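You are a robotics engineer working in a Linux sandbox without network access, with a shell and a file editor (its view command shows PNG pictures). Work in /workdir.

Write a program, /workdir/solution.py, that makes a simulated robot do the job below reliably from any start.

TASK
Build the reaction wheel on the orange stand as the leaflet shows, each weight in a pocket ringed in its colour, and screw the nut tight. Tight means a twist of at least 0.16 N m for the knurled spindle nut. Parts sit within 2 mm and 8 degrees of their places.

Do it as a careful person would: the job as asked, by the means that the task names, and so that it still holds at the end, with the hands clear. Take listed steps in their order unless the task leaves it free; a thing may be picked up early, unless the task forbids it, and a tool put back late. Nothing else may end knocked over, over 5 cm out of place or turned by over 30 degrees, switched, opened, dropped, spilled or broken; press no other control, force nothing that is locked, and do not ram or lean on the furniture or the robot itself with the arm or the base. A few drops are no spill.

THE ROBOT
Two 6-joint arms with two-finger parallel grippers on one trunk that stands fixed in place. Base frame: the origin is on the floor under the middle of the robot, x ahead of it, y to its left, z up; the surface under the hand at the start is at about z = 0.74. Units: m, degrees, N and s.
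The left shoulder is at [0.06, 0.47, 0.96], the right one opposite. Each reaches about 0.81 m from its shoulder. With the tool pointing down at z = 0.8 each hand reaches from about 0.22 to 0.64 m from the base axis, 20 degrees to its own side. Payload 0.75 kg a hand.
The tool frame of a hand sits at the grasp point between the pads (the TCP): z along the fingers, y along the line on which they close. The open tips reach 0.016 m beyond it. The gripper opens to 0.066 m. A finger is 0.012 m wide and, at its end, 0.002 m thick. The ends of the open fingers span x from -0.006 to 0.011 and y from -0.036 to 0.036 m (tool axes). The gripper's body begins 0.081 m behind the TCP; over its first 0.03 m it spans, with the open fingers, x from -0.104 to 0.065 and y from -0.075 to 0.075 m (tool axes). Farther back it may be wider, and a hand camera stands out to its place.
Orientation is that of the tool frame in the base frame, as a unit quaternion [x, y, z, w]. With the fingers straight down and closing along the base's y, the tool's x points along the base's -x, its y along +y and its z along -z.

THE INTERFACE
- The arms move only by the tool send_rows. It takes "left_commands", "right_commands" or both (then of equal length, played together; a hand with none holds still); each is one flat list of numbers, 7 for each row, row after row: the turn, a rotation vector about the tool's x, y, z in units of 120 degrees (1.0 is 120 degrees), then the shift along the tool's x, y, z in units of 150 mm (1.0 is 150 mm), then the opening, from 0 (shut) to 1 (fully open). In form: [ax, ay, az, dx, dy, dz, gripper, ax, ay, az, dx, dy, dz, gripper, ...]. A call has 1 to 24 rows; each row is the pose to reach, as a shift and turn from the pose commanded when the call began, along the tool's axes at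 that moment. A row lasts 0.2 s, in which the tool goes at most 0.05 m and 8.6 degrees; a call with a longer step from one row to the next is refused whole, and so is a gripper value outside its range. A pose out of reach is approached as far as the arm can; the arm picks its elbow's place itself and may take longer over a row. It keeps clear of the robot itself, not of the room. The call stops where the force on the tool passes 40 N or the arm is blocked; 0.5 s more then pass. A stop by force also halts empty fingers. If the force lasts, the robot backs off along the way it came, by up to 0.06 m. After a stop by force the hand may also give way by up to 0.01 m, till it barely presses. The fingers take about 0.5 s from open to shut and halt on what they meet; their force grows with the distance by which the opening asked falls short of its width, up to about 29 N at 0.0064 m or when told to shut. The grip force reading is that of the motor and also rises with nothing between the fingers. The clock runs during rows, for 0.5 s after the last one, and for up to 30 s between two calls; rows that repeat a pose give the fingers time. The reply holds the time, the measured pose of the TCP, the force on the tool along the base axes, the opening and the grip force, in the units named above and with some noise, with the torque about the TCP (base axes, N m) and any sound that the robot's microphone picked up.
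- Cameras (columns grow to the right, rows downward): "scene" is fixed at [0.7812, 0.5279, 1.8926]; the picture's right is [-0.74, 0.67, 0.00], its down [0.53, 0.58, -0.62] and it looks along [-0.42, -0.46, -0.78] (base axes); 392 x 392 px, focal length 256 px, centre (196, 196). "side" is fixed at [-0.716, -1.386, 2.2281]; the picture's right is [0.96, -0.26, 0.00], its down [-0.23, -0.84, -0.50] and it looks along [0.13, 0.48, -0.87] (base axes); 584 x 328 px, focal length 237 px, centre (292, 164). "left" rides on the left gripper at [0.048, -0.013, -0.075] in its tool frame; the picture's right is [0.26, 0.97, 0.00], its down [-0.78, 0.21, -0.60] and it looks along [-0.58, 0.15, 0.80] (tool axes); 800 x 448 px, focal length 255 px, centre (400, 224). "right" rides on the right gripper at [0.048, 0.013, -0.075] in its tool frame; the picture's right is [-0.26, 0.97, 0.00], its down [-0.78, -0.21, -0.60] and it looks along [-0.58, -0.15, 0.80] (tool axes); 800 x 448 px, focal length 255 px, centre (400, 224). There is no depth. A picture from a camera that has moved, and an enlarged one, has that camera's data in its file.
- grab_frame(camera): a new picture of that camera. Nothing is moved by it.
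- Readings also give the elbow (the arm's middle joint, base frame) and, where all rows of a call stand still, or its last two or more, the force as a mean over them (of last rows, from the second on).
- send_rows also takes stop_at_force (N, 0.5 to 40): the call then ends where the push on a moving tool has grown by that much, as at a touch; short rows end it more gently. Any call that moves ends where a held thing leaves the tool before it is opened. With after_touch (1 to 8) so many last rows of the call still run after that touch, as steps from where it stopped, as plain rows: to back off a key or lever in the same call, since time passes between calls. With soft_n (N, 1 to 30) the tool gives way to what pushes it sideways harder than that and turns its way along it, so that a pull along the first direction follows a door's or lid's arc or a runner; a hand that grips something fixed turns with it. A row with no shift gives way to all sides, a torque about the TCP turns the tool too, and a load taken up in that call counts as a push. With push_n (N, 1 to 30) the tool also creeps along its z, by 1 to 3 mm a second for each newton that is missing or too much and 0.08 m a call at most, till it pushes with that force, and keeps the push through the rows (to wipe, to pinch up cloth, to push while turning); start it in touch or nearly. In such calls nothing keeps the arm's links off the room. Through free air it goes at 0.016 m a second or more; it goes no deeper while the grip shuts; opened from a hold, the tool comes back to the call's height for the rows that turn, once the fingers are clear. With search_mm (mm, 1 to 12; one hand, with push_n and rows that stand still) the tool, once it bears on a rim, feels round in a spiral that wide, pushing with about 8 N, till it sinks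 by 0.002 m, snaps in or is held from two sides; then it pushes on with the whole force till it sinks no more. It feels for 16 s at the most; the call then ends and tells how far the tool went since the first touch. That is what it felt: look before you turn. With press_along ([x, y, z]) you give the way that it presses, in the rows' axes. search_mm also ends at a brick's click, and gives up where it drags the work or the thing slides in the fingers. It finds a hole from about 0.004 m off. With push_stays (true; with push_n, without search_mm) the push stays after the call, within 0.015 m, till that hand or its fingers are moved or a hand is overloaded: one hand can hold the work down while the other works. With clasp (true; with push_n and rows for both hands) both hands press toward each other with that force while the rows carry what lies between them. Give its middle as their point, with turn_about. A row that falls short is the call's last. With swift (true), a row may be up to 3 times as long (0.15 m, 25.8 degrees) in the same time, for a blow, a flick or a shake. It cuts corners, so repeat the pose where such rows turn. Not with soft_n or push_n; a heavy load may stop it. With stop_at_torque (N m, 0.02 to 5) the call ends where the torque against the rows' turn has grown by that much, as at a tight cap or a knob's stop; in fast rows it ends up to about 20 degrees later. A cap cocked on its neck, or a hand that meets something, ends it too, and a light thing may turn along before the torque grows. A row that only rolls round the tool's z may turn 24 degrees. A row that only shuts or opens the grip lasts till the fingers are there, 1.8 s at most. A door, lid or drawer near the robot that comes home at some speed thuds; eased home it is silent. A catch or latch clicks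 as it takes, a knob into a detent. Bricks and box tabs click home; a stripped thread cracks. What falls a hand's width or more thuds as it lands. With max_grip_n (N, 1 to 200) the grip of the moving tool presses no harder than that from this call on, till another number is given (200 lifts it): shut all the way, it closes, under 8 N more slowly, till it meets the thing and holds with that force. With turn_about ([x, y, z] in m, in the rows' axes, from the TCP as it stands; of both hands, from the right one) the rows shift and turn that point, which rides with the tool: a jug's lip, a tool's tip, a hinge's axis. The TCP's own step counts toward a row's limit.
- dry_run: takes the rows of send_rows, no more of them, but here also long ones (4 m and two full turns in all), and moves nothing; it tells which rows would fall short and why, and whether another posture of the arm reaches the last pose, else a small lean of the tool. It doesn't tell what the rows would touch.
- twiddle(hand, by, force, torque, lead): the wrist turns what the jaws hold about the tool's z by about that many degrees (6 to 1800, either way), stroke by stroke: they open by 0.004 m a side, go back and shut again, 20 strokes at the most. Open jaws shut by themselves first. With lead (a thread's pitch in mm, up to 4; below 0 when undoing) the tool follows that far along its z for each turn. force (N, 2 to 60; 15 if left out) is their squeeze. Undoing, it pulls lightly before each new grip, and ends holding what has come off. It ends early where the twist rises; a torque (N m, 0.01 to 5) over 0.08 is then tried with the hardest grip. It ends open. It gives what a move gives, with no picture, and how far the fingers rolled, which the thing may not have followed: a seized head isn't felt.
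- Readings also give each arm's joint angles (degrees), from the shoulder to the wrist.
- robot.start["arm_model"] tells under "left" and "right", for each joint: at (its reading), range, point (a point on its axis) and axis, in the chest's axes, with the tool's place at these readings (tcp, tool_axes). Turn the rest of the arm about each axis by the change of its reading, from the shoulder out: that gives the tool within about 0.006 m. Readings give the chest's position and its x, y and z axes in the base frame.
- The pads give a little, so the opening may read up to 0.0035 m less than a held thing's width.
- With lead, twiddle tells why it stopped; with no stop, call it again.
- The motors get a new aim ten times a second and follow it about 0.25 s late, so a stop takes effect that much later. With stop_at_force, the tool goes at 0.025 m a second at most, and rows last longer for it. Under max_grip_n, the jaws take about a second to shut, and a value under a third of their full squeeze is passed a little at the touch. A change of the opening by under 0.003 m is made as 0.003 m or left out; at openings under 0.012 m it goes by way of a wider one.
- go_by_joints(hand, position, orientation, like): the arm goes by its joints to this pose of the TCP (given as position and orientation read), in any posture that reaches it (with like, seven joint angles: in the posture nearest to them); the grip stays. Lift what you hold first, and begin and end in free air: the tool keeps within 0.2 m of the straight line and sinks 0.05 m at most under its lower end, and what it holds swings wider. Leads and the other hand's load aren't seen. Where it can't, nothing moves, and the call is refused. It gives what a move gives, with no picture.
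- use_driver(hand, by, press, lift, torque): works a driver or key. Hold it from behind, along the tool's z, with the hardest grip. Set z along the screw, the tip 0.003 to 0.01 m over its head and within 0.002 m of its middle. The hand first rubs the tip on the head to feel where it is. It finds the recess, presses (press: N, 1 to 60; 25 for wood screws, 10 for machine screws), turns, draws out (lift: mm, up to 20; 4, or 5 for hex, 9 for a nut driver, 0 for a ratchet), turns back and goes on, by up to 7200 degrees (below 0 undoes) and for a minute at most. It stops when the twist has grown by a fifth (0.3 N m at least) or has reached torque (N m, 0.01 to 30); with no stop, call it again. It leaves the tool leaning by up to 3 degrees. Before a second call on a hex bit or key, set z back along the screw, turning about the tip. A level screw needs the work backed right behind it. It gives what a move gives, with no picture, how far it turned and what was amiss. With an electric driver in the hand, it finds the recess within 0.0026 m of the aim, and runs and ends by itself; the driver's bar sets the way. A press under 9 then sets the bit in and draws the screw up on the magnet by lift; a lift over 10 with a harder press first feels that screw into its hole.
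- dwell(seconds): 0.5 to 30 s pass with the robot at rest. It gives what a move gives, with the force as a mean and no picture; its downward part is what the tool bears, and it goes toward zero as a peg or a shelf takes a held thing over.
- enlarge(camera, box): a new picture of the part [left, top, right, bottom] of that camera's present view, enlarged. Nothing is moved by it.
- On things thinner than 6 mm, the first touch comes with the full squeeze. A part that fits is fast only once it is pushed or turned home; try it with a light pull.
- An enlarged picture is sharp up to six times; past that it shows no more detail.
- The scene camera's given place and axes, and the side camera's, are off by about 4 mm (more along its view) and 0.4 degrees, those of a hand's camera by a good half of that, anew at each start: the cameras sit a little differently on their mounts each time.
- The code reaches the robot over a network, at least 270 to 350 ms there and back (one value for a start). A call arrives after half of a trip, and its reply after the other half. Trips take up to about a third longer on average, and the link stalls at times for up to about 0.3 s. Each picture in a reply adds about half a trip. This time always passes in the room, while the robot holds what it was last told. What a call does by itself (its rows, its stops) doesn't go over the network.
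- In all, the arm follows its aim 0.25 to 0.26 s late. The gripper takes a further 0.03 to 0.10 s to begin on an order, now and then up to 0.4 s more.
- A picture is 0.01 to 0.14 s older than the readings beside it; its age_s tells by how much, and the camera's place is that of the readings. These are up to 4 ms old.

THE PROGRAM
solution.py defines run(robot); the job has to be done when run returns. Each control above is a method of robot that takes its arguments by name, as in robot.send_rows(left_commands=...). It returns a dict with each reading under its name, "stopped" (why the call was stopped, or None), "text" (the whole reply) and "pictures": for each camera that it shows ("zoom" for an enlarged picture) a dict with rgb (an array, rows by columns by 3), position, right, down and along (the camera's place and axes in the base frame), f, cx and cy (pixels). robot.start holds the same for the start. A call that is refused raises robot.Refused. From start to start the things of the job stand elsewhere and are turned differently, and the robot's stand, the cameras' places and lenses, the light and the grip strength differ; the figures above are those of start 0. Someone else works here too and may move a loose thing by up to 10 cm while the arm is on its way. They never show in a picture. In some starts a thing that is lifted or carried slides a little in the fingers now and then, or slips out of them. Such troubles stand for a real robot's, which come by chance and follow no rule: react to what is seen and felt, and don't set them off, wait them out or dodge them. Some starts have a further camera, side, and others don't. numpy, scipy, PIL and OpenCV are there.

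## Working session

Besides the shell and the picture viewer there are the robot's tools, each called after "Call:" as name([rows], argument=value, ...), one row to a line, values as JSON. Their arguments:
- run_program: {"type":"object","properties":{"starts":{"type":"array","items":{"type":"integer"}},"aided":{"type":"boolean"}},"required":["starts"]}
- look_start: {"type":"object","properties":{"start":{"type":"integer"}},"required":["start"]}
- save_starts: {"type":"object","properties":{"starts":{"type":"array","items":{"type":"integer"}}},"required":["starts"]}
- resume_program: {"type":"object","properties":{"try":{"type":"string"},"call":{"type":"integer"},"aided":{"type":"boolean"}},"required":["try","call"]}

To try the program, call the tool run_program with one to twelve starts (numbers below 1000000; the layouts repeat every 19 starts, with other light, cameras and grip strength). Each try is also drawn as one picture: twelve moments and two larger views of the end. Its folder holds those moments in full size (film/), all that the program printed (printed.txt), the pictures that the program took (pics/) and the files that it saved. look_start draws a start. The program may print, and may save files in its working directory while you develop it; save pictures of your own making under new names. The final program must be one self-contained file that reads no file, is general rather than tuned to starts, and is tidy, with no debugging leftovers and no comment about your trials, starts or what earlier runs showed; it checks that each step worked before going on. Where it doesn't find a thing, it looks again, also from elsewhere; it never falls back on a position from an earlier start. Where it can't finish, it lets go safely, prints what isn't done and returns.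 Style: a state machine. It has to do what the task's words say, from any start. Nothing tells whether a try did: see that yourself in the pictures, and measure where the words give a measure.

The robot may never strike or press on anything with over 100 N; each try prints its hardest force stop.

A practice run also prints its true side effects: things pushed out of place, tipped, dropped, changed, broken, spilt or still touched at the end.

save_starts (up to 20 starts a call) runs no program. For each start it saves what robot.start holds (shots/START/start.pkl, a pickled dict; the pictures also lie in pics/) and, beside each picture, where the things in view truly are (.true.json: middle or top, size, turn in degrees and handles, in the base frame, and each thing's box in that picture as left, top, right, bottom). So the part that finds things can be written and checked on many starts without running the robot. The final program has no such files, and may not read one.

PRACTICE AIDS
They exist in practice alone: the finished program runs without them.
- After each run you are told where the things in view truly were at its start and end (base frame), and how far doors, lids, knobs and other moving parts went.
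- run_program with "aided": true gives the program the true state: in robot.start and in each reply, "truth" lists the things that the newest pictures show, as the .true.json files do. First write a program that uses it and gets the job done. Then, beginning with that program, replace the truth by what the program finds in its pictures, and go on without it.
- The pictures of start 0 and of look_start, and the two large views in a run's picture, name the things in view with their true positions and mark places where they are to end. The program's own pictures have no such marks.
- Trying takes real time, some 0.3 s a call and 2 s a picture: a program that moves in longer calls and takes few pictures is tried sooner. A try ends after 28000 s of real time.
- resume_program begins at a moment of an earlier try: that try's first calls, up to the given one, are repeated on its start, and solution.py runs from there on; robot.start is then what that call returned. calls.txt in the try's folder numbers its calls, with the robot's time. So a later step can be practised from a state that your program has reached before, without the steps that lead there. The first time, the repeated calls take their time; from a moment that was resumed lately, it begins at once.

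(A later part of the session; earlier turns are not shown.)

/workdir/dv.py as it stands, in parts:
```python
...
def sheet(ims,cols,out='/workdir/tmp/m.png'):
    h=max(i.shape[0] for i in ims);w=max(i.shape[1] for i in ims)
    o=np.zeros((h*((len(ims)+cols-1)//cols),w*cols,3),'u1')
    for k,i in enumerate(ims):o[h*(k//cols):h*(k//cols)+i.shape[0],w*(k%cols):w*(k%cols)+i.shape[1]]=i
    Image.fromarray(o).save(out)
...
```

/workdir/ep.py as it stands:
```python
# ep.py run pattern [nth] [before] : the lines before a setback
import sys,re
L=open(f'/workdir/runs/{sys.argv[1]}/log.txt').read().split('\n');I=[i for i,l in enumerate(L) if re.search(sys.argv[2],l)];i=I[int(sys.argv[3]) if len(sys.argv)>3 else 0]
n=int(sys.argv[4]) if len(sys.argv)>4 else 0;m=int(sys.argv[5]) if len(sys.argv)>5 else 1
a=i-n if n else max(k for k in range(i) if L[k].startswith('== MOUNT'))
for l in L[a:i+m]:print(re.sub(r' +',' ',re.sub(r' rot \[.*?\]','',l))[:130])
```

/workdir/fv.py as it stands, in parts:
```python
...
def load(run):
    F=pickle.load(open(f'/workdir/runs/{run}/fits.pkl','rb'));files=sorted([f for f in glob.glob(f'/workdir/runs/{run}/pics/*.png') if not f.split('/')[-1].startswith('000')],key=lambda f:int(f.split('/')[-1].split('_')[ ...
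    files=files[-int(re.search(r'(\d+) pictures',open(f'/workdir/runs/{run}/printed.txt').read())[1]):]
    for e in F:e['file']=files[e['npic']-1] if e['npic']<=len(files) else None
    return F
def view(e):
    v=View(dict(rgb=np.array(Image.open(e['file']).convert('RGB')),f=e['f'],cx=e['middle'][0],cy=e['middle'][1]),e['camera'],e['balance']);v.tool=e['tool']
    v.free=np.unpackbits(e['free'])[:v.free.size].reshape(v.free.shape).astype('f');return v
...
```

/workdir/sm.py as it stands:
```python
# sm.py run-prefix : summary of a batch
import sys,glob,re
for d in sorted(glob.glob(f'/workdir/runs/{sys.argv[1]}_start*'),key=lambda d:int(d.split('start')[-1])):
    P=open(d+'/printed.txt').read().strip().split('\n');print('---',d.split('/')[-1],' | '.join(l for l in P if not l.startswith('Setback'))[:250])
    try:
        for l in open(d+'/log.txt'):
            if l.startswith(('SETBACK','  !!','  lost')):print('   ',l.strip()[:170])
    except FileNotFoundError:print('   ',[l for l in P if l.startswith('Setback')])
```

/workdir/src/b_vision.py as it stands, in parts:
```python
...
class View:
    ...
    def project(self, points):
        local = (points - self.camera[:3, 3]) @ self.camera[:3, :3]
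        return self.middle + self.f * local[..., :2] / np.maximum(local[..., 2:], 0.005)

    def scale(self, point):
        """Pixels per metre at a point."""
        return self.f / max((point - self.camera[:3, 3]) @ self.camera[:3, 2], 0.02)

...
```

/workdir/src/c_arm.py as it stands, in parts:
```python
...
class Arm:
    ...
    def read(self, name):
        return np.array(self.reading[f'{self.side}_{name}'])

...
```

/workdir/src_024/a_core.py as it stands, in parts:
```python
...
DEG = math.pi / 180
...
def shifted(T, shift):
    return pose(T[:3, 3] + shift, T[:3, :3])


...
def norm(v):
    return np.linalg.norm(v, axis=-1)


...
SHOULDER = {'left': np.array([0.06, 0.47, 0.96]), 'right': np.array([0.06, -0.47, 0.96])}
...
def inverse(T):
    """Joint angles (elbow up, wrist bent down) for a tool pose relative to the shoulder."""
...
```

View /workdir/tmp/m.png

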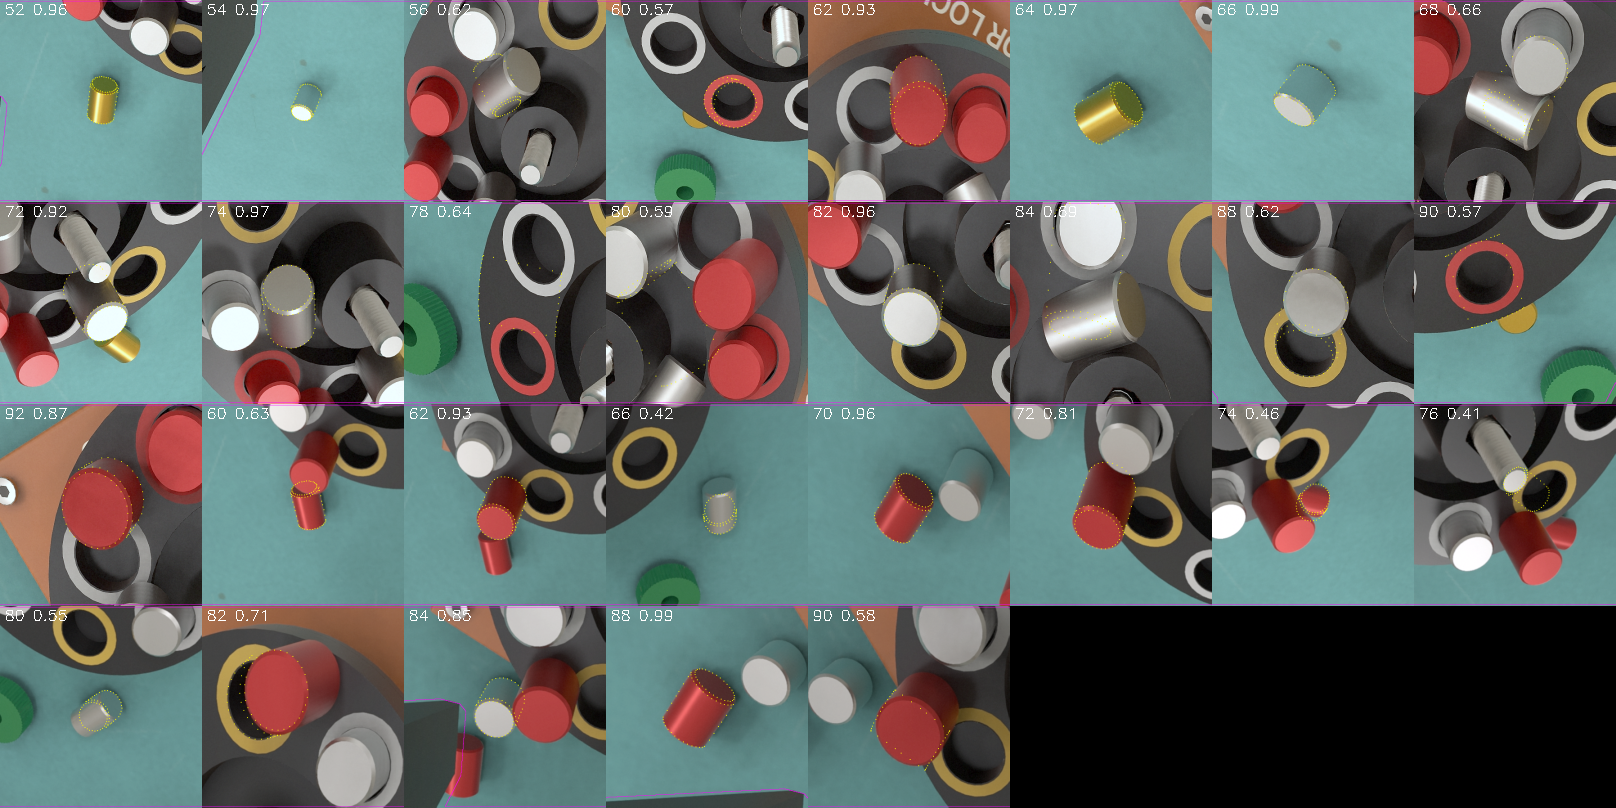

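```bash
cd /workdir && python3 sm.py 030 | cut -c1-200; grep -n -B7 "slipped" runs/030_start18/log.txt | cut -c1-170
```

```text
--- 030_start7 The wheel is built and the nut is tight. | real 887 s, cpu 35 s, 937 calls, 148 pictures
    SETBACK 223 the brass weight did not go in
    SETBACK 380 the steel weight is not between the fingers
    lost at [ 506.1 -193.4  792.4] 0.027 [('brass rim', None, [0.014, 0.014, 0.02]), ('steel rim', None, [0.014, 0.014, 0.02]), ('aluminium', None, [0.014, 0.014, 0.02]), ('s
    !! 723 stopped in row 5 (left hand): the held thing left the tool; the commanded pose is now the measured one ['stopped in row 5 (left hand): the held thing left the tool
    SETBACK 723 a part slipped out of the fingers
    lost at [365.   -0.  797.5] 0.0 [('clamp dis', None, [0.078, 0.078, 0.013])]
--- 030_start8 The wheel is built and the nut is tight. | real 896 s, cpu 38 s, 912 calls, 144 pictures
--- 030_start9 The wheel is built and the nut is tight. | real 828 s, cpu 31 s, 885 calls, 134 pictures
    SETBACK 114 the spacer did not go in
--- 030_start10 The wheel is built and the nut is tight. | real 852 s, cpu 34 s, 881 calls, 140 pictures
    SETBACK 181 the steel weight is not between the fingers
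    lost at [369.2  18.9 769.4] 0.0 [('brass rim', None, [0.014, 0.014, 0.02]), ('steel rim', None, [0.014, 0.014, 0.02]), ('aluminium', None, [0.014, 0.014, 0.02]), ('steel 
    !! 637 stopped in row 5 (left hand): the held thing left the tool; the commanded pose is now the measured one ['stopped in row 5 (left hand): the held thing left the tool
    SETBACK 637 a part slipped out of the fingers
    lost at [368.6  -0.2 805.5] 0.0 [('clamp dis', None, [0.078, 0.078, 0.013])]
--- 030_start11 The wheel is built and the nut is tight. | real 881 s, cpu 38 s, 882 calls, 146 pictures
    SETBACK 140 the steel weight is not where it was
    SETBACK 142 the steel weight is not where it was
    SETBACK 208 the steel weight is not between the fingers
    lost at [321.9 -16.8 806.3] 0.0268 [('brass rim', None, [0.014, 0.014, 0.02]), ('steel rim', None, [0.014, 0.014, 0.02]), ('aluminium', None, [0.014, 0.014, 0.02]), ('ste
    SETBACK 250 the brass weight did not go in
--- 030_start12 The wheel is built and the nut is tight. | real 873 s, cpu 38 s, 870 calls, 140 pictures
    SETBACK 142 the steel weight is not where it was
--- 030_start13 The wheel is built and the nut is tight. | real 847 s, cpu 31 s, 838 calls, 135 pictures
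--- 030_start14 The wheel is built and the nut is tight. | real 912 s, cpu 31 s, 882 calls, 140 pictures
    SETBACK 230 the brass weight did not go in
    SETBACK 333 the brass weight did not go in
--- 030_start15 The wheel is built and the nut is tight. | real 851 s, cpu 32 s, 871 calls, 139 pictures
    SETBACK 203 the brass weight did not go in
--- 030_start16 The wheel is built and the nut is tight. | real 799 s, cpu 29 s, 767 calls, 127 pictures
--- 030_start17 The wheel is built and the nut is tight. | real 967 s, cpu 35 s, 946 calls, 148 pictures
    SETBACK 492 the brass weight did not go in
    SETBACK 514 the brass weight did not go in
--- 030_start18 real 761 s, cpu 41 s, 737 calls, 142 pictures
    SETBACK 142 the wheel has turned in the fingers
    SETBACK 226 the brass weight did not go in
    SETBACK 246 the brass weight did not go in
    SETBACK 271 the brass weight did not go in
    !! 316 stopped in row 7 (left hand): the held thing left the tool; the commanded pose is now the measured one ['stopped in row 7 (left hand): the held thing left the tool
    SETBACK 316 a part slipped out of the fingers
    lost at [461.5 138.  865.9] 0.0 [('brass rim', None, [0.014, 0.014, 0.02]), ('steel rim', None, [0.014, 0.014, 0.02]), ('steel rim', None, [0.014, 0.014, 0.02]), ('brass 
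    SETBACK 620 a part slipped out of the fingers
    lost at [374.2  24.9 852.2] 0.0 [('brass rim', None, [0.014, 0.014, 0.02]), ('steel rim', None, [0.014, 0.014, 0.02]), ('aluminium', None, [0.014, 0.014, 0.02]), ('steel 
    !! 643 stopped in row 3 (left hand): the held thing left the tool; the commanded pose is now the measured one ['stopped in row 3 (left hand): the held thing left the tool
    SETBACK 643 a part slipped out of the fingers
    lost at [353.5   8.6 849.2] 0.0 [('brass rim', None, [0.014, 0.014, 0.02]), ('steel rim', None, [0.014, 0.014, 0.02]), ('aluminium', None, [0.014, 0.014, 0.02]), ('steel 
    !! 737 stopped in row 5 (left hand): the held thing left the tool; the commanded pose is now the measured one ['stopped in row 5 (left hand): the held thing left the tool
    SETBACK 737 a part slipped out of the fingers
234-    309 m  -1.0   0.6 z   8.3 (  6.6) lvl   7.9 load -0.4 sink  0.0 g 0.3 sw 0.0 trim [-3.5 -2.1] rot [ 0.5 -0.4 -0.3]
235-    310 m   1.9  -0.6 z   6.6 (  4.9) lvl   4.4 load  0.6 sink  3.5 g 0.3 sw 0.0 trim [-3.7 -2.8] rot [ 0.5 -0.9 -0.2]
236-    311 m   1.1  -0.2 z   6.5 (  4.8) lvl   4.4 load -0.4 sink  0.0 g 0.3 sw 0.0 trim [-3.5 -1.4] rot [ 0.5 -0.8 -0.5]
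237-    312 m  -0.7   0.4 z   2.4 (  0.7) lvl   1.0 load -0.1 sink  3.4 g 0.3 sw 0.0 trim [-3.5 -0.6] rot [ 0.6  0.1 -0.2]
238-  #47 held steel weight q 1.00 seen 0.72 foot [ 7.2 -0.4 28.4] change [ 0.2 -0.4  0.3] [ 0.2 -0.3 -0. ] gap 0.0124 32.7
239-== MOUNT call 315 t440
240-  !! 316 stopped in row 7 (left hand): the held thing left the tool; the commanded pose is now the measured one ['stopped in row 7 (left hand): the held thing left th
241:SETBACK 316 a part slipped out of the fingers
--
433-    612 m  -0.0   0.7 z  15.7 ( 14.1) lvl  13.6 load  0.6 sink  3.5 g 0.3 sw 0.0 trim [-0.4 -1. ] rot [ 0.4 -0.6 -0.1]
434-    613 m  -3.5   0.1 z  10.0 (  8.4) lvl  10.1 load -1.0 sink  3.5 g 0.3 sw 0.0 trim [-0.6 -1. ] rot [ 0.4  0.  -0.1]
435-    614 m  -0.1   0.4 z   9.9 (  8.3) lvl  10.1 load -1.3 sink  0.0 g 0.3 sw 0.0 trim [-0.6 -3.7] rot [ 0.5 -0.8 -0. ]
436-    615 m   0.5   1.0 z   9.0 (  7.4) lvl   6.6 load  0.0 sink  3.5 g 0.3 sw 0.0 trim [-0.8 -3.7] rot [ 0.5 -1.   0.1]
437-    616 m  -1.1   0.1 z   2.1 (  0.5) lvl   3.1 load -0.7 sink  3.5 g 0.3 sw 0.0 trim [-1.1 -3.3] rot [ 0.5  0.  -0.2]
438-  #83 held brass weight q 0.98 seen 0.74 foot [ 7.1 -0.4 28.6] change [ 0.  -0.4  0.3] [ 0.3 -0.5 -0.1] gap 0.0127 32.8
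439-== MOUNT call 619 t928
440:SETBACK 620 a part slipped out of the fingers
--
453-    636 m   0.3  -0.1 z   3.7 (  2.4) lvl   6.6 load -1.0 sink  0.0 g 0.3 sw 0.0 trim [-1.5 -3.1] rot [ 0.5 -0.4 -0.3]
454-    637 m   0.2  -0.0 z   2.7 (  1.4) lvl   4.9 load  0.0 sink  1.7 g 0.3 sw 0.0 trim [-1.5 -3.1] rot [ 0.6 -0.2 -0.3]
455-    638 m   2.0   0.3 z   2.7 (  1.4) lvl   3.4 load -0.6 sink  1.5 g 0.3 sw 0.0 trim [-1.5 -3.1] rot [ 0.6 -0.7 -0.3]
456-    639 m   0.8  -0.2 z   2.0 (  0.7) lvl   3.4 load -0.9 sink  0.0 g 0.3 sw 0.0 trim [-1.6 -1.5] rot [ 0.5 -0.4 -0.3]
457-  #85 held brass weight q 1.00 seen 0.75 foot [ 8.7 -0.1 28.3] change [-0.1 -0.1  0.4] [-0.8  0.1  0.2] gap 0.0127 32.9
458-== MOUNT call 642 t958
459-  !! 643 stopped in row 3 (left hand): the held thing left the tool; the commanded pose is now the measured one ['stopped in row 3 (left hand): the held thing left th
460:SETBACK 643 a part slipped out of the fingers
--
529-    730 m   0.2   0.9 z  15.1 ( 13.7) lvl  12.9 load  0.1 sink  3.5 g 0.3 sw 0.0 trim [ 0.8 -0.6] rot [ 0.2 -0.5  0.1]
530-    731 m  -0.5   1.1 z  11.6 ( 10.2) lvl   9.4 load -0.2 sink  3.5 g 0.3 sw 0.0 trim [ 0.5 -0.6] rot [ 0.3 -0.6  0.2]
531-    732 m  -0.9   1.1 z   7.7 (  6.3) lvl   5.9 load -0.2 sink  3.5 g 0.3 sw 0.0 trim [ 0.1 -1. ] rot [ 0.2 -0.5  0.3]
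532-    733 m   0.1  -0.6 z   6.6 (  5.2) lvl   5.9 load -0.9 sink  0.0 g 0.3 sw 0.0 trim [-0.2 -1.7] rot [ 0.1 -0.6 -0.2]
533-    734 m   0.5   0.6 z   3.2 (  1.8) lvl   2.4 load -1.1 sink  3.5 g 0.3 sw 0.0 trim [-0.  -1.7] rot [ 0.3 -0.4  0.3]
534-    735 m  -2.1  -0.3 z  -1.5 ( -2.9) lvl   0.9 load -0.2 sink  1.5 g 0.3 sw 0.0 trim [-0.2 -1.2] rot [ 0.2  0.4 -0.2]
535-  !! 737 stopped in row 5 (left hand): the held thing left the tool; the commanded pose is now the measured one ['stopped in row 5 (left hand): the held thing left th
536:SETBACK 737 a part slipped out of the fingers
```

```bash
cd /workdir && python3 sm.py 031 | cut -c1-200;python3 sm.py 032 | cut -c1-200; grep -c "" runs/*/log.txt | tail -3; grep -l "slipped" runs/*/log.txt
```

```text
--- 031_start1 Not done: spacer, wheel, brass weight, steel weight, red weight, steel weight, brass weight, steel weight, red weight, steel weight, clamp disc, nut. | real 277 s, cpu 16 s, 275 calls, 
--- 031_start4 Not done: spacer, wheel, brass weight, steel weight, red weight, steel weight, brass weight, steel weight, red weight, steel weight, clamp disc, nut. | real 264 s, cpu 17 s, 255 calls, 
--- 031_start13 Not done: spacer, wheel, brass weight, steel weight, red weight, steel weight, brass weight, steel weight, red weight, steel weight, clamp disc, nut. | real 249 s, cpu 16 s, 255 calls,
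    SETBACK 86 the brass weight is not between the fingers
--- 032_start1 Not done: brass weight, steel weight, brass weight, steel weight, red weight, steel weight, clamp disc, nut. | real 471 s, cpu 23 s, 488 calls, 119 pictures
    SETBACK 118 the steel weight is not where it was
    !! 335 None ['heard: thud']
    SETBACK 406 the steel weight is not between the fingers
--- 032_start4 Not done: steel weight, steel weight, brass weight, steel weight, red weight, steel weight, clamp disc, nut. | real 463 s, cpu 24 s, 461 calls, 125 pictures
    SETBACK 259 the brass weight did not go in
--- 032_start5 Not done: red weight, steel weight, brass weight, steel weight, red weight, steel weight, clamp disc, nut. | real 485 s, cpu 28 s, 480 calls, 128 pictures
    !! 423 None ['heard: thud, thud, thud']
--- 032_start8 Not done: brass weight, red weight, brass weight, steel weight, red weight, steel weight, clamp disc, nut. | real 473 s, cpu 28 s, 493 calls, 125 pictures
    SETBACK 238 the red weight is not down in its place
    !! 442 None ['heard: thud']
--- 032_start13 Not done: brass weight, red weight, brass weight, steel weight, red weight, steel weight, clamp disc, nut. | real 417 s, cpu 22 s, 442 calls, 119 pictures
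    SETBACK 238 the steel weight is not between the fingers
    SETBACK 383 the brass weight is not between the fingers
--- 032_start16 Not done: steel weight, steel weight, brass weight, steel weight, red weight, steel weight, clamp disc, nut. | real 421 s, cpu 21 s, 450 calls, 113 pictures
runs/032_start4/log.txt:255
runs/032_start5/log.txt:247
runs/032_start8/log.txt:263
runs/030_start10/log.txt
runs/030_start18/log.txt
runs/030_start7/log.txt
```

```bash
cd /workdir && python3 ep.py 030_start7 slipped 0 16 30 | grep -v "^ [0-9]* m" ; echo; python3 ep.py 030_start10 slipped 0 16 30| grep -v "^ [0-9]* m"; grep -h "held clamp" runs/030_start*/log.txt | cut -c1-130; sed -n 720,726p runs/030_start7/calls.txt | cut -c1-250
```

```text
== CHOOSE call 705 t903
 plan left clamp disc [362.2 -3.6 740. ] cost 0.1 lean 0 joints [-57.8 57.5 54.2 0.8 67.7 0.4] None
== APPROACH call 705 t903
== GRASP call 709 t948
 #102 grasp clamp disc q 0.99 seen 0.86 off [-0.3 0.3 0.7] [ 0. 0. -0.]
 !! 723 stopped in row 5 (left hand): the held thing left the tool; the commanded pose is now the measured one ['stopped in row 5 
SETBACK 723 a part slipped out of the fingers
== RECOVER call 723 t966
 lost at [365. -0. 797.5] 0.0 [('clamp dis', None, [0.078, 0.078, 0.013])]
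== CHOOSE call 728 t973
 plan left clamp disc [364.8 1.5 740. ] cost 0.1 lean 0 joints [-57.3 56.8 55.7 0.8 67. 0.4] None
== APPROACH call 728 t973
== GRASP call 730 t975
 #103 grasp clamp disc q 0.96 seen 0.88 off [-0.3 0.1 0.6] [ 0. -0. 0.]
 #104 held clamp disc q 0.93 seen 0.74 foot [ 1.9 0. 20.7] change [-0.3 0. -0.2] [ 0.3 -0. -0. ] gap 0.0232 27.2
== MOUNT call 748 t996
 #105 held clamp disc q 0.96 seen 0.74 foot [ 1.9 0. 20.7] change [-0. 0. 0.] [ 0.1 0. -0. ] gap 0.0232 27.2

== CHOOSE call 619 t801
 plan left clamp disc [367.8 0.9 740. ] cost 0.1 lean 0 joints [-57.6 57.7 53.8 2. 68. 0.7] None
== APPROACH call 619 t801
== GRASP call 623 t847
 #95 grasp clamp disc q 0.87 seen 0.87 off [-0.1 0.1 0.8] [-0. 0. -0.]
 !! 637 stopped in row 5 (left hand): the held thing left the tool; the commanded pose is now the measured one ['stopped in row 5 
SETBACK 637 a part slipped out of the fingers
== RECOVER call 637 t866
 lost at [368.6 -0.2 805.5] 0.0 [('clamp dis', None, [0.078, 0.078, 0.013])]
== CHOOSE call 642 t872
 plan left clamp disc [366.5 2.7 740. ] cost 0.1 lean 0 joints [-57.6 57.1 55. 2. 67.4 0.7] None
== APPROACH call 642 t872
== GRASP call 644 t874
 #96 grasp clamp disc q 0.90 seen 0.88 off [-0.4 0.2 0.8] [-0. 0. 0.]
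 #97 held clamp disc q 0.99 seen 0.76 foot [ 4.8 0.1 21. ] change [-0.2 0.1 0.2] [ 0. -0.8 0. ] gap 0.0244 32.9
== MOUNT call 657 t890
 #98 held clamp disc q 0.97 seen 0.76 foot [ 4.9 0. 21.1] change [ 0. -0. 0.] [ 0. -0.1 0. ] gap 0.0244 33.2
  #93 held clamp disc q 0.81 seen 0.76 foot [ 4.1 -0.  20.8] change [-1.8 -0.   0.9] [ 0.1 -0.6 -0. ] gap 0.0231 33.0
  #94 held clamp disc q 0.87 seen 0.76 foot [ 4.1 -0.  20.9] change [-0.   0.   0.1] [ 0. -0. -0.] gap 0.0231 33.6
  #97 held clamp disc q 0.99 seen 0.76 foot [ 4.8  0.1 21. ] change [-0.2  0.1  0.2] [ 0.  -0.8  0. ] gap 0.0244 32.9
  #98 held clamp disc q 0.97 seen 0.76 foot [ 4.9  0.  21.1] change [ 0. -0.  0.] [ 0.  -0.1  0. ] gap 0.0244 33.2
  #103 held clamp disc q 0.82 seen 0.78 foot [ 8.7 -0.2 21.8] change [-0.3 -0.2  0.3] [ 0.3 -1.  -0.1] gap 0.0234 29.8
  #104 held clamp disc q 0.87 seen 0.78 foot [ 8.7 -0.2 21.8] change [-0.  0.  0.] [-0. -0.  0.] gap 0.0234 29.8
  #106 held clamp disc q 0.97 seen 0.76 foot [ 4.3  0.  21.2] change [0.3 0.  0.1] [ 0.  0. -0.] gap 0.025 30.1
  #107 held clamp disc q 0.96 seen 0.76 foot [ 4.3  0.  21.3] change [ 0.  -0.   0.1] [-0.1 -0.2 -0. ] gap 0.025 30.1
  #95 held clamp disc q 0.88 seen 0.71 foot [ 6.4 -0.1 22. ] change [ 0.1 -0.1  0.3] [ 0.1 -0.8 -0. ] gap 0.024 33.4
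  #96 held clamp disc q 0.92 seen 0.71 foot [ 6.4 -0.1 22. ] change [-0.  0.  0.] [-0. -0.  0.] gap 0.024 33.2
  #98 held clamp disc q 0.99 seen 0.74 foot [ 3.2 -0.1 20.9] change [-0.9 -0.1  0.1] [ 0.  -0.2  0. ] gap 0.0247 33.0
  #99 held clamp disc q 0.98 seen 0.73 foot [ 3.3 -0.1 20.8] change [ 0. -0. -0.] [0.1 0.  0. ] gap 0.0247 33.0
  #95 held clamp disc q 0.95 seen 0.71 foot [ 6.1 -0.1 20.5] change [-0.1 -0.1  0.3] [-0.2 -0.1  0.1] gap 0.0231 33.1
  #96 held clamp disc q 0.92 seen 0.73 foot [ 6.1 -0.1 20.6] change [-0.  -0.   0.1] [-0.1 -0.   0. ] gap 0.0231 32.5
  #98 held clamp disc q 0.98 seen 0.73 foot [ 2.3  0.  19.2] change [-0.3  0.   0.2] [ 0.1 -0.3 -0. ] gap 0.0248 32.9
  #99 held clamp disc q 0.98 seen 0.73 foot [ 2.4  0.  19.3] change [ 0.  -0.   0.1] [-0.2 -0.2 -0. ] gap 0.0248 32.8
  #99 held clamp disc q 0.87 seen 0.78 foot [ 8.7 -0.  20.2] change [-0.7 -0.   0.7] [-0.1 -1.   0.1] gap 0.025 22.0
  #100 held clamp disc q 0.90 seen 0.78 foot [ 8.8 -0.1 20.1] change [ 0.1 -0.  -0.1] [ 0.1 -0.  -0. ] gap 0.025 21.6
  #102 held clamp disc q 0.99 seen 0.74 foot [ 5.7  0.  21.3] change [ 0.4  0.  -0.2] [ 0.4 -0.3  0. ] gap 0.0233 22.5
  #103 held clamp disc q 0.96 seen 0.74 foot [ 5.7  0.  21.4] change [0.  0.  0.1] [ 0.1 -0.1 -0. ] gap 0.0233 22.1
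  #102 held clamp disc q 0.96 seen 0.75 foot [ 8.5 -0.1 21.7] change [-0.  -0.1  0.2] [-0.1 -0.9  0. ] gap 0.0238 30.1
  #103 held clamp disc q 0.96 seen 0.75 foot [ 8.5 -0.1 21.7] change [ 0.  0. -0.] [ 0.  0. -0.] gap 0.0238 29.5
  #105 held clamp disc q 0.99 seen 0.76 foot [ 4.   0.1 21.7] change [0.6 0.1 0.1] [ 0.1 -0.5  0. ] gap 0.0248 30.0
  #106 held clamp disc q 0.99 seen 0.76 foot [ 4.   0.1 21.7] change [0. 0. 0.] [ 0.2 -0.1  0. ] gap 0.0248 29.7
  #92 held clamp disc q 0.83 seen 0.76 foot [ 5.4 -0.2 20.8] change [-0.5 -0.2  0.2] [ 0.1 -1.4 -0.1] gap 0.0231 29.0
  #93 held clamp disc q 0.90 seen 0.76 foot [ 5.4 -0.2 20.8] change [ 0. -0.  0.] [-0.  0.  0.] gap 0.0231 29.3
  #95 held clamp disc q 0.99 seen 0.74 foot [ 0.7 -0.  18.4] change [-0.1 -0.   0.2] [ 0.2 -0.5  0. ] gap 0.0248 28.6
  #96 held clamp disc q 1.00 seen 0.74 foot [ 0.8 -0.  18.4] change [ 0. -0.  0.] [-0.1 -0.2 -0. ] gap 0.0248 28.8
  #105 held clamp disc q 0.87 seen 0.78 foot [10.6 -0.1 19. ] change [-0.2 -0.1  0.1] [ 0.1 -0.7 -0.1] gap 0.0246 33.0
  #106 held clamp disc q 0.88 seen 0.79 foot [10.8 -0.1 19. ] change [ 0.2 -0.  -0. ] [ 0.   0.1 -0. ] gap 0.0246 33.3
  #108 held clamp disc q 0.96 seen 0.76 foot [ 1.7 -0.  18.6] change [ 0.2 -0.   0.6] [ 0.4 -0.4  0. ] gap 0.0244 33.0
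  #109 held clamp disc q 0.96 seen 0.76 foot [ 1.7 -0.  18.7] change [-0.   0.   0.1] [-0.1 -0.1 -0. ] gap 0.0244 33.5
  #100 held clamp disc q 0.89 seen 0.77 foot [ 6.6 -0.1 21.9] change [-0.7 -0.1  0.7] [ 0.2 -0.7 -0.1] gap 0.0245 27.0
  #101 held clamp disc q 0.87 seen 0.77 foot [ 6.6 -0.1 22. ] change [-0.1  0.   0. ] [ 0.  -0.2 -0. ] gap 0.0245 27.1
  #104 held clamp disc q 0.93 seen 0.74 foot [ 1.9  0.  20.7] change [-0.3  0.  -0.2] [ 0.3 -0.  -0. ] gap 0.0232 27.2
  #105 held clamp disc q 0.96 seen 0.74 foot [ 1.9  0.  20.7] change [-0.  0.  0.] [ 0.1  0.  -0. ] gap 0.0232 27.2
  #98 held clamp disc q 0.84 seen 0.76 foot [ 6.9 -0.1 20.5] change [-0.4 -0.1  0.3] [-0.1 -1.   0. ] gap 0.0248 27.4
  #99 held clamp disc q 0.87 seen 0.75 foot [ 6.9 -0.1 20.5] change [ 0. -0. -0.] [-0.  0.  0.] gap 0.0248 28.6
  #101 held clamp disc q 0.96 seen 0.74 foot [ 4.  -0.  21.6] change [-0.1 -0.   0.1] [ 0.3 -0.8  0. ] gap 0.0234 28.5
  #102 held clamp disc q 0.93 seen 0.74 foot [ 4.  -0.  21.6] change [ 0. -0.  0.] [ 0.  -0.1 -0. ] gap 0.0234 28.1
  #95 held clamp disc q 0.86 seen 0.77 foot [ 8.9 -0.  19.9] change [-1.3 -0.   0.3] [ 0.1 -0.8 -0. ] gap 0.0245 25.1
  #96 held clamp disc q 0.86 seen 0.77 foot [ 9.  -0.  19.9] change [ 0.1 -0.   0. ] [-0. -0.  0.] gap 0.0245 24.4
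  #98 held clamp disc q 0.94 seen 0.74 foot [ 3.1 -0.  21.3] change [-0.1 -0.   0.2] [ 0.  -0.6  0. ] gap 0.0241 25.2
  #99 held clamp disc q 0.99 seen 0.74 foot [ 3.1 -0.  21.3] change [ 0. -0.  0.] [ 0.  -0.2  0. ] gap 0.0241 24.7
720 961.5 s send_rows
721 962.5 s send_rows
722 964.3 s send_rows
723 966.1 s send_rows
724 966.4 s grab_frame
725 968.4 s send_rows
726 970.8 s send_rows
```

```bash
cd /workdir && for s in 7 10 11; do python3 ep.py 030_start$s "not between" 0 12 3 | cut -c1-140; echo; done;  python3 ep.py 032_start13 "not between" 0 12 1; python3 ep.py 032_start13 "not between" 1 12 1;python3 ep.py 032_start1 "not between" 0 8 1
```

```text
 366 m -0.9 -0.2 z 61.8 ( -5.7) lvl 60.2 load 0.2 sink 2.8 g 0.3 sw 0.0 trim [-3.6 0.4]
 367 m -1.3 0.1 z 58.7 ( -8.9) lvl 57.5 load 0.4 sink 2.7 g 0.3 sw 0.0 trim [-3.6 -0.3]
 368 m -0.5 0.2 z 58.3 ( -9.2) lvl 55.0 load 3.8 sink 2.5 g 0.3 sw 0.0 trim [-3.6 -1.3]
 #55 check red weight q 0.97 seen 0.62 off [-0.1 0.1 -0.4] [-0.4 0.1 -0. ]
== CHECK call 371 t488
 #56 wheel wheel q 0.95 seen 0.78 off [ 0.4 0.4 -0.7] [-0. 0. -0.2]
 #57 check red weight q 0.94 seen 1.00 off [-0.5 -0.6 1.5] [-1.9 1.9 -0. ]
== CHOOSE call 373 t490
 plan right steel weight [ 507.2 -196.2 740. ] cost 100.1 lean 15 joints [31.4 39.6 90.5 1.5 33.1 1.4] [379.7 13.4 740. ]
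== APPROACH call 373 t490
== GRASP call 377 t495
 #58 grasp steel weight q 0.00 seen 1.00 off [ 3.6 -1.2 0. ] [0. 0. 0.]
SETBACK 380 the steel weight is not between the fingers
== RECOVER call 380 t495
 lost at [ 506.1 -193.4 792.4] 0.027 [('brass rim', None, [0.014, 0.014, 0.02]), ('steel rim', None, [0.014, 0.014, 0.02]), ('alum

== GRASP call 167 t244
 #26 grasp steel weight q 0.96 seen 1.00 off [-0.7 1.2 1.9] [-0. -0. -0.]
 171 m -2.6 0.7 z 23.6 ( 21.7) lvl 24.6 load 0.6 sink 3.5 g 0.3 sw 0.0 trim [-0.3 1.6]
 172 m -2.3 -0.3 z 19.9 ( 18.0) lvl 21.1 load -0.4 sink 3.5 g 0.3 sw 0.0 trim [-0.5 -0.4]
 173 m -0.2 0.5 z 16.9 ( 15.0) lvl 17.6 load 1.8 sink 3.5 g 0.3 sw 0.0 trim [-0.3 -2.2]
 174 m -0.1 -0.9 z 14.1 ( 12.2) lvl 14.1 load -0.1 sink 3.5 g 0.3 sw 0.0 trim [-0.5 -2.2]
 175 m -1.1 -0.1 z 10.9 ( 9.0) lvl 10.6 load 0.1 sink 3.5 g 0.3 sw 0.0 trim [-0.2 -2.2]
 176 m -1.2 -0.1 z 5.4 ( 3.5) lvl 7.1 load 0.6 sink 3.5 g 0.3 sw 0.0 trim [-0.2 -3. ]
 177 m 1.4 -0.1 z 6.1 ( 4.2) lvl 7.1 load -0.5 sink 0.0 g 0.3 sw 0.0 trim [-0.2 -4. ]
 178 m 1.1 0.2 z 6.0 ( 4.1) lvl 7.1 load -1.9 sink 0.0 g 0.3 sw 0.0 trim [-0.2 -2.8]
 179 m -0.4 0.1 z 3.7 ( 1.8) lvl 4.3 load 0.1 sink 2.9 g 0.3 sw 0.0 trim [-0.2 -2. ]
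 180 m 0.2 0.2 z 1.2 ( -0.7) lvl 2.8 load 0.2 sink 1.5 g 0.3 sw 0.0 trim [-0.2 -2.3]
SETBACK 181 the steel weight is not between the fingers
== RECOVER call 181 t261
 lost at [369.2 18.9 769.4] 0.0 [('brass rim', None, [0.014, 0.014, 0.02]), ('steel rim', None, [0.014, 0.014, 0.02]), ('aluminium

 195 m 0.2 -0.1 z 60.5 (-34.5) lvl 42.0 load 0.7 sink 2.2 g 0.3 sw 0.0 trim [0.7 4.9]
 196 m 0.4 -0.2 z 58.6 (-36.4) lvl 39.7 load 1.4 sink 2.3 g 0.3 sw 0.0 trim [0.7 4.9]
 197 m -0.3 0.0 z 55.0 (-40.0) lvl 37.9 load 0.8 sink 1.8 g 0.3 sw 0.0 trim [0.7 5.2]
 198 m -0.3 0.1 z 54.9 (-40.1) lvl 35.6 load 3.9 sink 2.2 g 0.3 sw 0.0 trim [0.7 5.2]
 #27 check wheel q 0.99 seen 0.67 off [-0.2 0.2 0.9] [-0.6 0.1 0. ]
== CHECK call 201 t305
 #28 check wheel q 1.00 seen 0.88 off [-0.4 0.4 1. ] [-0.1 -0.1 -0.1]
== CHOOSE call 203 t306
 plan left steel weight [318.4 -12.8 740. ] cost 0.5 lean 15 joints [-63.2 44.5 81.1 3.6 38.8 -7.2] None
== APPROACH call 203 t306
== GRASP call 205 t310
 #29 grasp steel weight q 0.00 seen 1.00 off [ 0. -6. 0.] [0. 0. 0.]
SETBACK 208 the steel weight is not between the fingers
== RECOVER call 208 t314
 lost at [321.9 -16.8 806.3] 0.0268 [('brass rim', None, [0.014, 0.014, 0.02]), ('steel rim', None, [0.014, 0.014, 0.02]), ('alumi

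 220 m -2.0 -0.2 z 62.9 ( -4.5) lvl 64.6 load -0.3 sink 2.5 g 0.3 sw 0.0 trim [-1.1 -2.1]
 221 m 1.0 -1.0 z 62.4 ( -5.0) lvl 61.6 load 1.1 sink 3.0 g 0.3 sw 0.0 trim [-1.1 -3.6]
 222 m -0.0 -0.8 z 60.2 ( -7.2) lvl 59.5 load 0.0 sink 2.0 g 0.3 sw 0.0 trim [-0.8 -2.8]
 223 m -0.4 -0.4 z 58.3 ( -9.1) lvl 56.7 load 1.4 sink 2.8 g 0.3 sw 0.0 trim [-0.5 -2.8]
 224 m -0.2 -0.3 z 57.8 ( -9.6) lvl 54.9 load 2.5 sink 1.8 g 0.3 sw 0.0 trim [-0.4 -3.1]
 225 m 0.2 -0.2 z 57.7 ( -9.7) lvl 53.9 load 3.7 sink 1.0 g 0.0 sw 0.0 trim [-0.4 -3.1]
 #37 check steel weight q 0.97 seen 0.63 off [-0.2 -0.2 -0.5] [-0.3 0.5 0. ]
== CHECK call 228 t314
 #38 wheel wheel q 0.95 seen 0.94 off [ 0.1 -0.2 -0.7] [-0. -0.1 -1.9]
 #39 check steel weight q 0.96 seen 1.00 off [ 0. -0.7 1.4] [-2.5 -1. -0. ]
== CHOOSE call 231 t317
 #40 grasp steel weight q 0.12 seen 1.00 off [ 7.9 -4.7 -1. ] [ 0. 0. -0.]
SETBACK 238 the steel weight is not between the fingers
 371 m 12.5 0.2 z 24.0 ( 22.8) lvl 24.7 load -0.9 sink 0.0 g 0.3 sw 0.0 trim [ 0. 13.]
 372 m 12.5 0.2 z 24.1 ( 22.9) lvl 24.7 load -1.3 sink 0.0 g 0.3 sw 0.0 trim [ 0. 13.]
 373 m 12.4 0.1 z 24.1 ( 22.9) lvl 24.7 load -1.9 sink 0.0 g 0.3 sw 0.0 trim [ 0. 13.]
 374 m 12.4 0.1 z 24.2 ( 23.0) lvl 24.7 load 0.1 sink 0.0 g 0.3 sw 0.0 trim [ 0. 13.]
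 375 m 12.4 0.1 z 24.2 ( 23.0) lvl 24.7 load -0.7 sink 0.0 g 0.3 sw 0.0 trim [ 0. 13.]
 376 m 12.6 0.2 z 24.5 ( 23.2) lvl 24.7 load -0.5 sink 0.0 g 0.3 sw 0.0 trim [ 0. 13.]
 377 m 12.6 0.2 z 24.5 ( 23.2) lvl 24.7 load -0.4 sink 0.0 g 0.3 sw 0.0 trim [ 0. 13.]
 378 m 12.6 0.2 z 24.6 ( 23.3) lvl 24.7 load -1.2 sink 0.0 g 0.3 sw 0.0 trim [ 0. 13.]
 379 m 12.7 0.1 z 24.7 ( 23.4) lvl 24.7 load -0.3 sink 0.0 g 0.3 sw 0.0 trim [ 0. 13.]
 380 m 12.7 0.1 z 24.7 ( 23.4) lvl 24.7 load -0.6 sink 0.0 g 0.3 sw 0.0 trim [ 0. 13.]
 381 m 12.6 0.0 z 24.8 ( 23.5) lvl 24.7 load -0.9 sink 0.0 g 0.3 sw 0.0 trim [ 0. 13.]
 382 m 12.6 0.0 z 24.8 ( 23.5) lvl 24.7 load -1.6 sink 0.0 g 0.3 sw 0.0 trim [ 0. 13.]
SETBACK 383 the brass weight is not between the fingers
 398 m -6.9 0.4 z 21.2 ( 19.3) lvl 25.4 load -1.3 sink 0.0 g 0.3 sw 0.0 trim [ -0.3 -13. ]
 399 m -6.9 0.4 z 21.2 ( 19.3) lvl 25.4 load -1.5 sink 0.0 g 0.3 sw 0.0 trim [ -0.3 -13. ]
 400 m -6.9 0.3 z 21.2 ( 19.3) lvl 25.4 load -1.8 sink 0.0 g 0.3 sw 0.0 trim [ -0.3 -13. ]
 401 m -6.9 0.3 z 21.1 ( 19.2) lvl 25.4 load -1.2 sink 0.0 g 0.3 sw 0.0 trim [ -0.3 -13. ]
 402 m -6.9 0.3 z 21.1 ( 19.2) lvl 25.4 load -1.5 sink 0.0 g 0.3 sw 0.0 trim [ -0.3 -13. ]
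 403 m -6.9 0.3 z 21.1 ( 19.2) lvl 25.4 load -1.3 sink 0.0 g 0.3 sw 0.0 trim [ -0.3 -13. ]
 404 m -6.9 0.3 z 21.1 ( 19.2) lvl 25.4 load -2.5 sink 0.0 g 0.3 sw 0.0 trim [ -0.3 -13. ]
 405 m -6.9 0.3 z 21.1 ( 19.2) lvl 25.4 load -1.3 sink 0.0 g 0.3 sw 0.0 trim [ -0.3 -13. ]
SETBACK 406 the steel weight is not between the fingers
```

```bash
cd /workdir && python3 - <<'E'
import re
for run,c in (('032_start13',383),('032_start1',406)):
    L=open(f'runs/{run}/log.txt').read().split('\n');i=[k for k,l in enumerate(L) if l.startswith(f'SETBACK {c}')][0]
    for l in L[i-44:i-30]:print(re.sub(' +',' ',l)[:150])
    print()
E
```

```text
 #48 held steel weight q 1.00 seen 0.65 foot [ 9.3 0. 24.2] change [0.1 0. 0.4] [-0.4 -0.1 0.3] gap 0.0125 33.2
 #49 grasp steel weight q 0.97 seen 1.00 off [-0.4 -0.4 1.1] [ 0. -0. 0.]
 #50 held steel weight q 1.00 seen 0.53 foot [11.4 0.2 14.2] change [-4.1 0.2 1.2] [-1.1 -1.4 0.3] gap 0.0125 33.5
 #51 grasp brass weight q 0.96 seen 1.00 off [-0.5 -0.3 1.2] [ 0. -0. -0.]
 343 m 12.4 0.2 z 20.4 ( 19.2) lvl 24.7 load -0.9 sink 0.0 g 0.3 sw 0.0 trim [ 0. 13.] rot [-0.1 -4. -0.3]
 344 m 11.5 0.2 z 20.3 ( 19.1) lvl 24.7 load -0.5 sink 0.0 g 0.3 sw 0.0 trim [ 0. 13.] rot [-0.1 -3.8 -0.3]
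 345 m 11.6 0.2 z 20.6 ( 19.4) lvl 24.7 load -1.0 sink 0.0 g 0.3 sw 0.0 trim [ 0. 13.] rot [-0.1 -3.8 -0.3]
 346 m 11.8 0.0 z 21.1 ( 19.9) lvl 24.7 load -0.9 sink 0.0 g 0.3 sw 0.0 trim [ 0. 13.] rot [-0.1 -3.8 -0.3]
 347 m 11.9 0.0 z 21.4 ( 20.2) lvl 24.7 load -1.6 sink 0.0 g 0.3 sw 0.0 trim [ 0. 13.] rot [-0.1 -3.8 -0.3]
 348 m 12.0 0.0 z 21.6 ( 20.4) lvl 24.7 load -1.2 sink 0.0 g 0.3 sw 0.0 trim [ 0. 13.] rot [-0.1 -3.8 -0.3]
 349 m 12.3 0.2 z 21.8 ( 20.6) lvl 24.7 load -0.7 sink 0.0 g 0.3 sw 0.0 trim [ 0. 13.] rot [-0. -3.9 -0.3]
 350 m 12.3 0.2 z 21.9 ( 20.7) lvl 24.7 load -1.3 sink 0.0 g 0.3 sw 0.0 trim [ 0. 13.] rot [-0. -3.9 -0.3]
 351 m 12.3 0.2 z 22.1 ( 20.9) lvl 24.7 load 0.2 sink 0.0 g 0.3 sw 0.0 trim [ 0. 13.] rot [-0. -3.9 -0.3]
 352 m 12.4 0.2 z 22.3 ( 21.1) lvl 24.7 load -1.1 sink 0.0 g 0.3 sw 0.0 trim [ 0. 13.] rot [-0. -3.9 -0.3]

 350 m 0.1 -0.2 z 2.8 ( 1.9) lvl 0.7 load -0.3 sink 3.5 g 0.3 sw 0.0 trim [-2.8 -2.6] rot [ 0.2 -0.1 -0.2]
 351 m -0.9 -0.1 z -1.4 ( -2.3) lvl -0.8 load 0.4 sink 1.5 g 0.3 sw 0.0 trim [-2.8 -2.6] rot [ 0.2 0.6 -0.2]
 #47 held steel weight q 0.88 seen 0.65 foot [ 9.8 -0.1 25.3] change [-0.7 -0.1 0.6] [-0. -0.2 0. ] gap 0.0126 24.3
 #48 grasp steel weight q 0.94 seen 1.00 off [-0.2 -1. 1.9] [-0. -0. -0.]
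 366 m -10.8 0.6 z 29.8 ( 27.9) lvl 35.9 load -0.2 sink 3.5 g 0.3 sw 0.0 trim [ 0. -2.9] rot [0.2 1.6 0.1]
 367 m -6.4 0.2 z 30.3 ( 28.3) lvl 35.9 load -1.7 sink 0.0 g 0.3 sw 0.0 trim [ 0. -11.3] rot [0.1 0.3 0.1]
 368 m -6.0 0.4 z 28.7 ( 26.8) lvl 32.4 load 0.4 sink 3.5 g 0.3 sw 0.0 trim [ 0. -13.] rot [0.2 0.2 0.1]
 369 m -6.2 0.4 z 26.2 ( 24.3) lvl 28.9 load 0.1 sink 3.5 g 0.3 sw 0.0 trim [ 0. -13.] rot [0.2 0.2 0.1]
 370 m -6.8 0.3 z 22.8 ( 20.9) lvl 25.4 load -0.0 sink 3.5 g 0.3 sw 0.0 trim [ 0. -13.] rot [0.1 0.1 0. ]
 371 m -6.6 0.3 z 22.3 ( 20.4) lvl 25.4 load -0.7 sink 0.0 g 0.3 sw 0.0 trim [ 0. -13.] rot [ 0.1 -0. 0.1]
 372 m -6.8 0.2 z 22.0 ( 20.1) lvl 25.4 load -1.6 sink 0.0 g 0.3 sw 0.0 trim [ 0. -13.] rot [ 0.1 -0. 0.1]
 373 m -6.9 0.2 z 21.9 ( 20.0) lvl 25.4 load -2.1 sink 0.0 g 0.3 sw 0.0 trim [ 0. -13.] rot [ 0.1 -0. 0.1]
 374 m -6.9 0.2 z 21.8 ( 19.9) lvl 25.4 load -1.2 sink 0.0 g 0.3 sw 0.0 trim [ 0. -13.] rot [ 0.1 -0. 0.1]
 375 m -6.9 0.2 z 21.8 ( 19.9) lvl 25.4 load -1.2 sink 0.0 g 0.3 sw 0.0 trim [ 0. -13.] rot [ 0.1 -0. 0.1]
```

```bash
cd /workdir && python3 - <<'E'
__name__='x';exec(open('/workdir/fv.py').read())
for run,i in (('032_start13',51),('032_start13',49),('032_start1',48)):
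    F=load(run);e=F[i];T=e['tool']
    for s in SHOULDER:print(run,s,e['kind'],T[:3,3],inverse(shifted(T,-SHOULDER[s]))/DEG)
S=pickle.load(open('shots/0/start.pkl','rb'));print([j['range'] for j in S['arm_model']['left']['joints']] if 'joints' in S['arm_model']['left'] else S['arm_model']['left'])
E
grep -h "plan " runs/030_start*/log.txt | sed 's/.*joints \[//; s/\].*//' | python3 -c "
import sys,numpy as np
A=np.array([[float(x) for x in l.split()] for l in sys.stdin]);print(A.min(0),A.max(0));print(A[np.argsort(A[:,4])[:5]]);print(A[np.argsort(A[:,2])[:5]])"
```

```text
032_start13 left brass weight [ 0.47 -0.08  0.79] [ -58.97   77.08   11.23   19.87   95.53 -100.5 ]
032_start13 right brass weight [ 0.47 -0.08  0.79] [43.44 41.83 81.12 -0.54 36.85  1.01]
032_start13 left steel weight [ 0.51 -0.07  0.76] [-54.29  79.49  11.23  14.9   90.51 -95.96]
032_start13 right steel weight [ 0.51 -0.07  0.76] [41.07 55.42 60.29 -0.24 49.35 -0.44]
032_start1 left steel weight [ 0.43 -0.12  0.81] [ -61.81   75.48   11.23   14.84   97.31 -104.1 ]
032_start1 right steel weight [ 0.43 -0.12  0.81] [43.58 33.95 91.73  0.19 39.01 -0.23]
{'at': [40.27, 5.97, 0.0, 80.39, -0.02, 94.45, 40.05], 'range': [[-175.0, 175.0], [-104.0, 70.0], [0.0, 0.0], [2.0, 178.0], [-175.0, 175.0], [-105.0, 126.0], [-175.0, 175.0]], 'point': [[0.06, 0.47, -0.048], [0.06, 0.47, 0.0], [0.06, 0.47, 0.0], [0.129, 0.4115, 0.2922], [0.2813, 0.2825, 0.3048], [0.3575, 0.218, 0.3112], [0.3563, 0.219, 0.2064]], 'axis': [[0.0, 0.0, -1.0], [0.6464, 0.763, 0.0], [0.0, 0.0, 0.0], [0.6464, 0.763, 0.0], [-0.7615, 0.6451, -0.0634], [0.6464, 0.763, 0.0004], [0.0106, -0.0096, 0.9999]], 'slides': [False, False, False, False, False, False, False], 'tcp': [0.3554, 0.2199, 0.1115], 'tool_axes': [[-0.9999, 0.0031, 0.0098], [0.0032,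 1.0, 0.0095], [-0.0098, 0.0096, -0.9999]]}
[-65.7  24.1  38.5 -21.4  16.3 -53.3] [ 50.1  71.3 119.3  22.7  69.7  56.9]
[[ 42.9  71.3  40.5  -5.6  16.3   3.5]
 [ 43.7  68.5  45.    2.2  17.9  -6.5]
 [ 50.1  27.2 115.5  -1.   23.    1.6]
 [ 39.4  63.3  51.6  -0.4  23.2  -1.9]
 [ 47.7  30.3 109.2  -0.4  23.7  -1.8]]
[[-29.6  66.2  38.5 -20.8  54.9  54.9]
 [-58.9  66.1  39.    0.1  46.3   1.3]
 [-57.8  65.9  39.4   2.1  49.2   0.6]
 [-54.1  65.4  40.   12.8  51.  -26.7]
 [ 42.9  71.3  40.5  -5.6  16.3   3.5]]
```

```bash
cd /workdir && cat > tt2.py <<'E'
__name__='x';exec(open('/workdir/fv.py').read())
ims=[]
for run in sys.argv[1:]:
    F=load(run)
    for i,e in enumerate(F):
        if e['tag']!='zoom':continue
        t=e['t']
        if 'steel' not in t['name'] or t['centre'][2]>0.749:continue
        v=view(e);p=e['pose'][:3,3];u=v.project(p).astype(int);r=int(0.018*v.scale(p))
        if min(u)<r or u[1]+r>448 or u[0]+r>800:continue
        im=np.clip(v.rgb[u[1]-r:u[1]+r,u[0]-r:u[0]+r],0,255).astype('u1');im=cv2.resize(im,(200,200),interpolation=cv2.INTER_AREA);cv2.putText(im,f"{run[9:]} {i} {norm(p-v.camera[:3,3]):.2f}",(4,14),0,0.5,(255,255,255),1);ims.append(im)
print(len(ims));sheet(ims[:32],8)
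E
python3 tt2.py 032_start{1,4,13,8,16,5}; python3 - <<'E'
__name__='x';exec(open('/workdir/fv.py').read())
F=load('031_start1');print([(i,e['tag'],e['kind'][:3]) for i,e in enumerate(F)][16:]);print(F[-1]['truth'][3])
E
cat src/x12.py
```

```text
28
[(16, 'scan', 'sta'), (17, 'scan', 'sta'), (18, 'scan', 'sta'), (19, 'scan', 'sta'), (20, 'scan', 'sta'), (21, 'scan', 'sta'), (22, 'scan', 'sta'), (23, 'scan', 'sta'), (24, 'scan', 'sta'), (25, 'grasp', 'red'), (26, 'held', 'red'), (27, 'scan', 'sta'), (28, 'grasp', 'ste'), (29, 'held', 'ste'), (30, 'scan', 'sta'), (31, 'grasp', 'ste'), (32, 'held', 'ste'), (33, 'scan', 'sta'), (34, 'grasp', 'ste'), (35, 'held', 'ste'), (36, 'scan', 'sta'), (37, 'grasp', 'bra'), (38, 'held', 'bra'), (39, 'scan', 'sta'), (40, 'grasp', 'ste'), (41, 'held', 'ste'), (42, 'scan', 'sta'), (43, 'grasp', 'bra'), (44, 'held', 'bra'), (45, 'scan', 'sta'), (46, 'grasp', 'red'), (47, 'held', 'red'), (48, 'lying', 'sta'), (49, 'lying', 'sta'), (50, 'lying', 'sta'), (51, 'lying', 'sta'), (52, 'lying', 'sta'), (53, 'lying', 'sta'), (54, 'lying', 'sta'), (55, 'lying', 'sta'), (56, 'lying', 'sta'), (57, 'lying', 'sta'), (58, 'lying', 'sta'), (59, 'lying', 'sta'), (60, 'lying', 'sta'), (61, 'lying', 'sta'), (62, 'lying', 'sta'), (63, 'lying', 'sta'), (64, 'lying', 'sta'), (65, 'lying', 'sta'), (66, 'lying', 'sta'), (67, 'lying', 'sta')]
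{'name': 'knurled spindle nut', 'centre': [0.615, 0.122, 0.747], 'size': [0.03, 0.03, 0.015], 'yaw': -89.0, 'tilt': 0, 'foot_top_z': [0.74, 0.755]}

# topple all weights, then look at them
def toppled(job):
    rng=np.random.default_rng(3)
    for part in [p for p in job.bench.loose if p.kind.shape is weight_edges]:
        job.plan=job.planner.direct(part) or job.planner.relay(part)
        if job.plan is None or job.approach() is not State.GRASP:continue
        try:job.grasp()
        except Slipped:continue
        arm=job.plan.arm
        if not arm.holding:continue
        p=apply(arm.pose@arm.held,np.zeros(3));lean=math.acos(-arm.pose[2,2])
        for k in range(50):
            T=pose(p+0.01*Z,aimed(arm.side,p,lean+40*DEG,rng.uniform(-1.5,1.5))@np.eye(3))@pose(-arm.held[:3,3])
            if arm.ease(T)>0:break
        arm.move(T);arm.set_fingers(0.03);arm.move(raised(arm.pose,0.14))
    for lookout in LOOKOUTS+MORE_LOOKOUTS[:24:2]:
        view=job.look_at(*lookout)
        if view:dev.keep('lying',view,STAND,Fit(np.eye(4),0,0,0))
    return State.DONE
Job.choose=toppled
```

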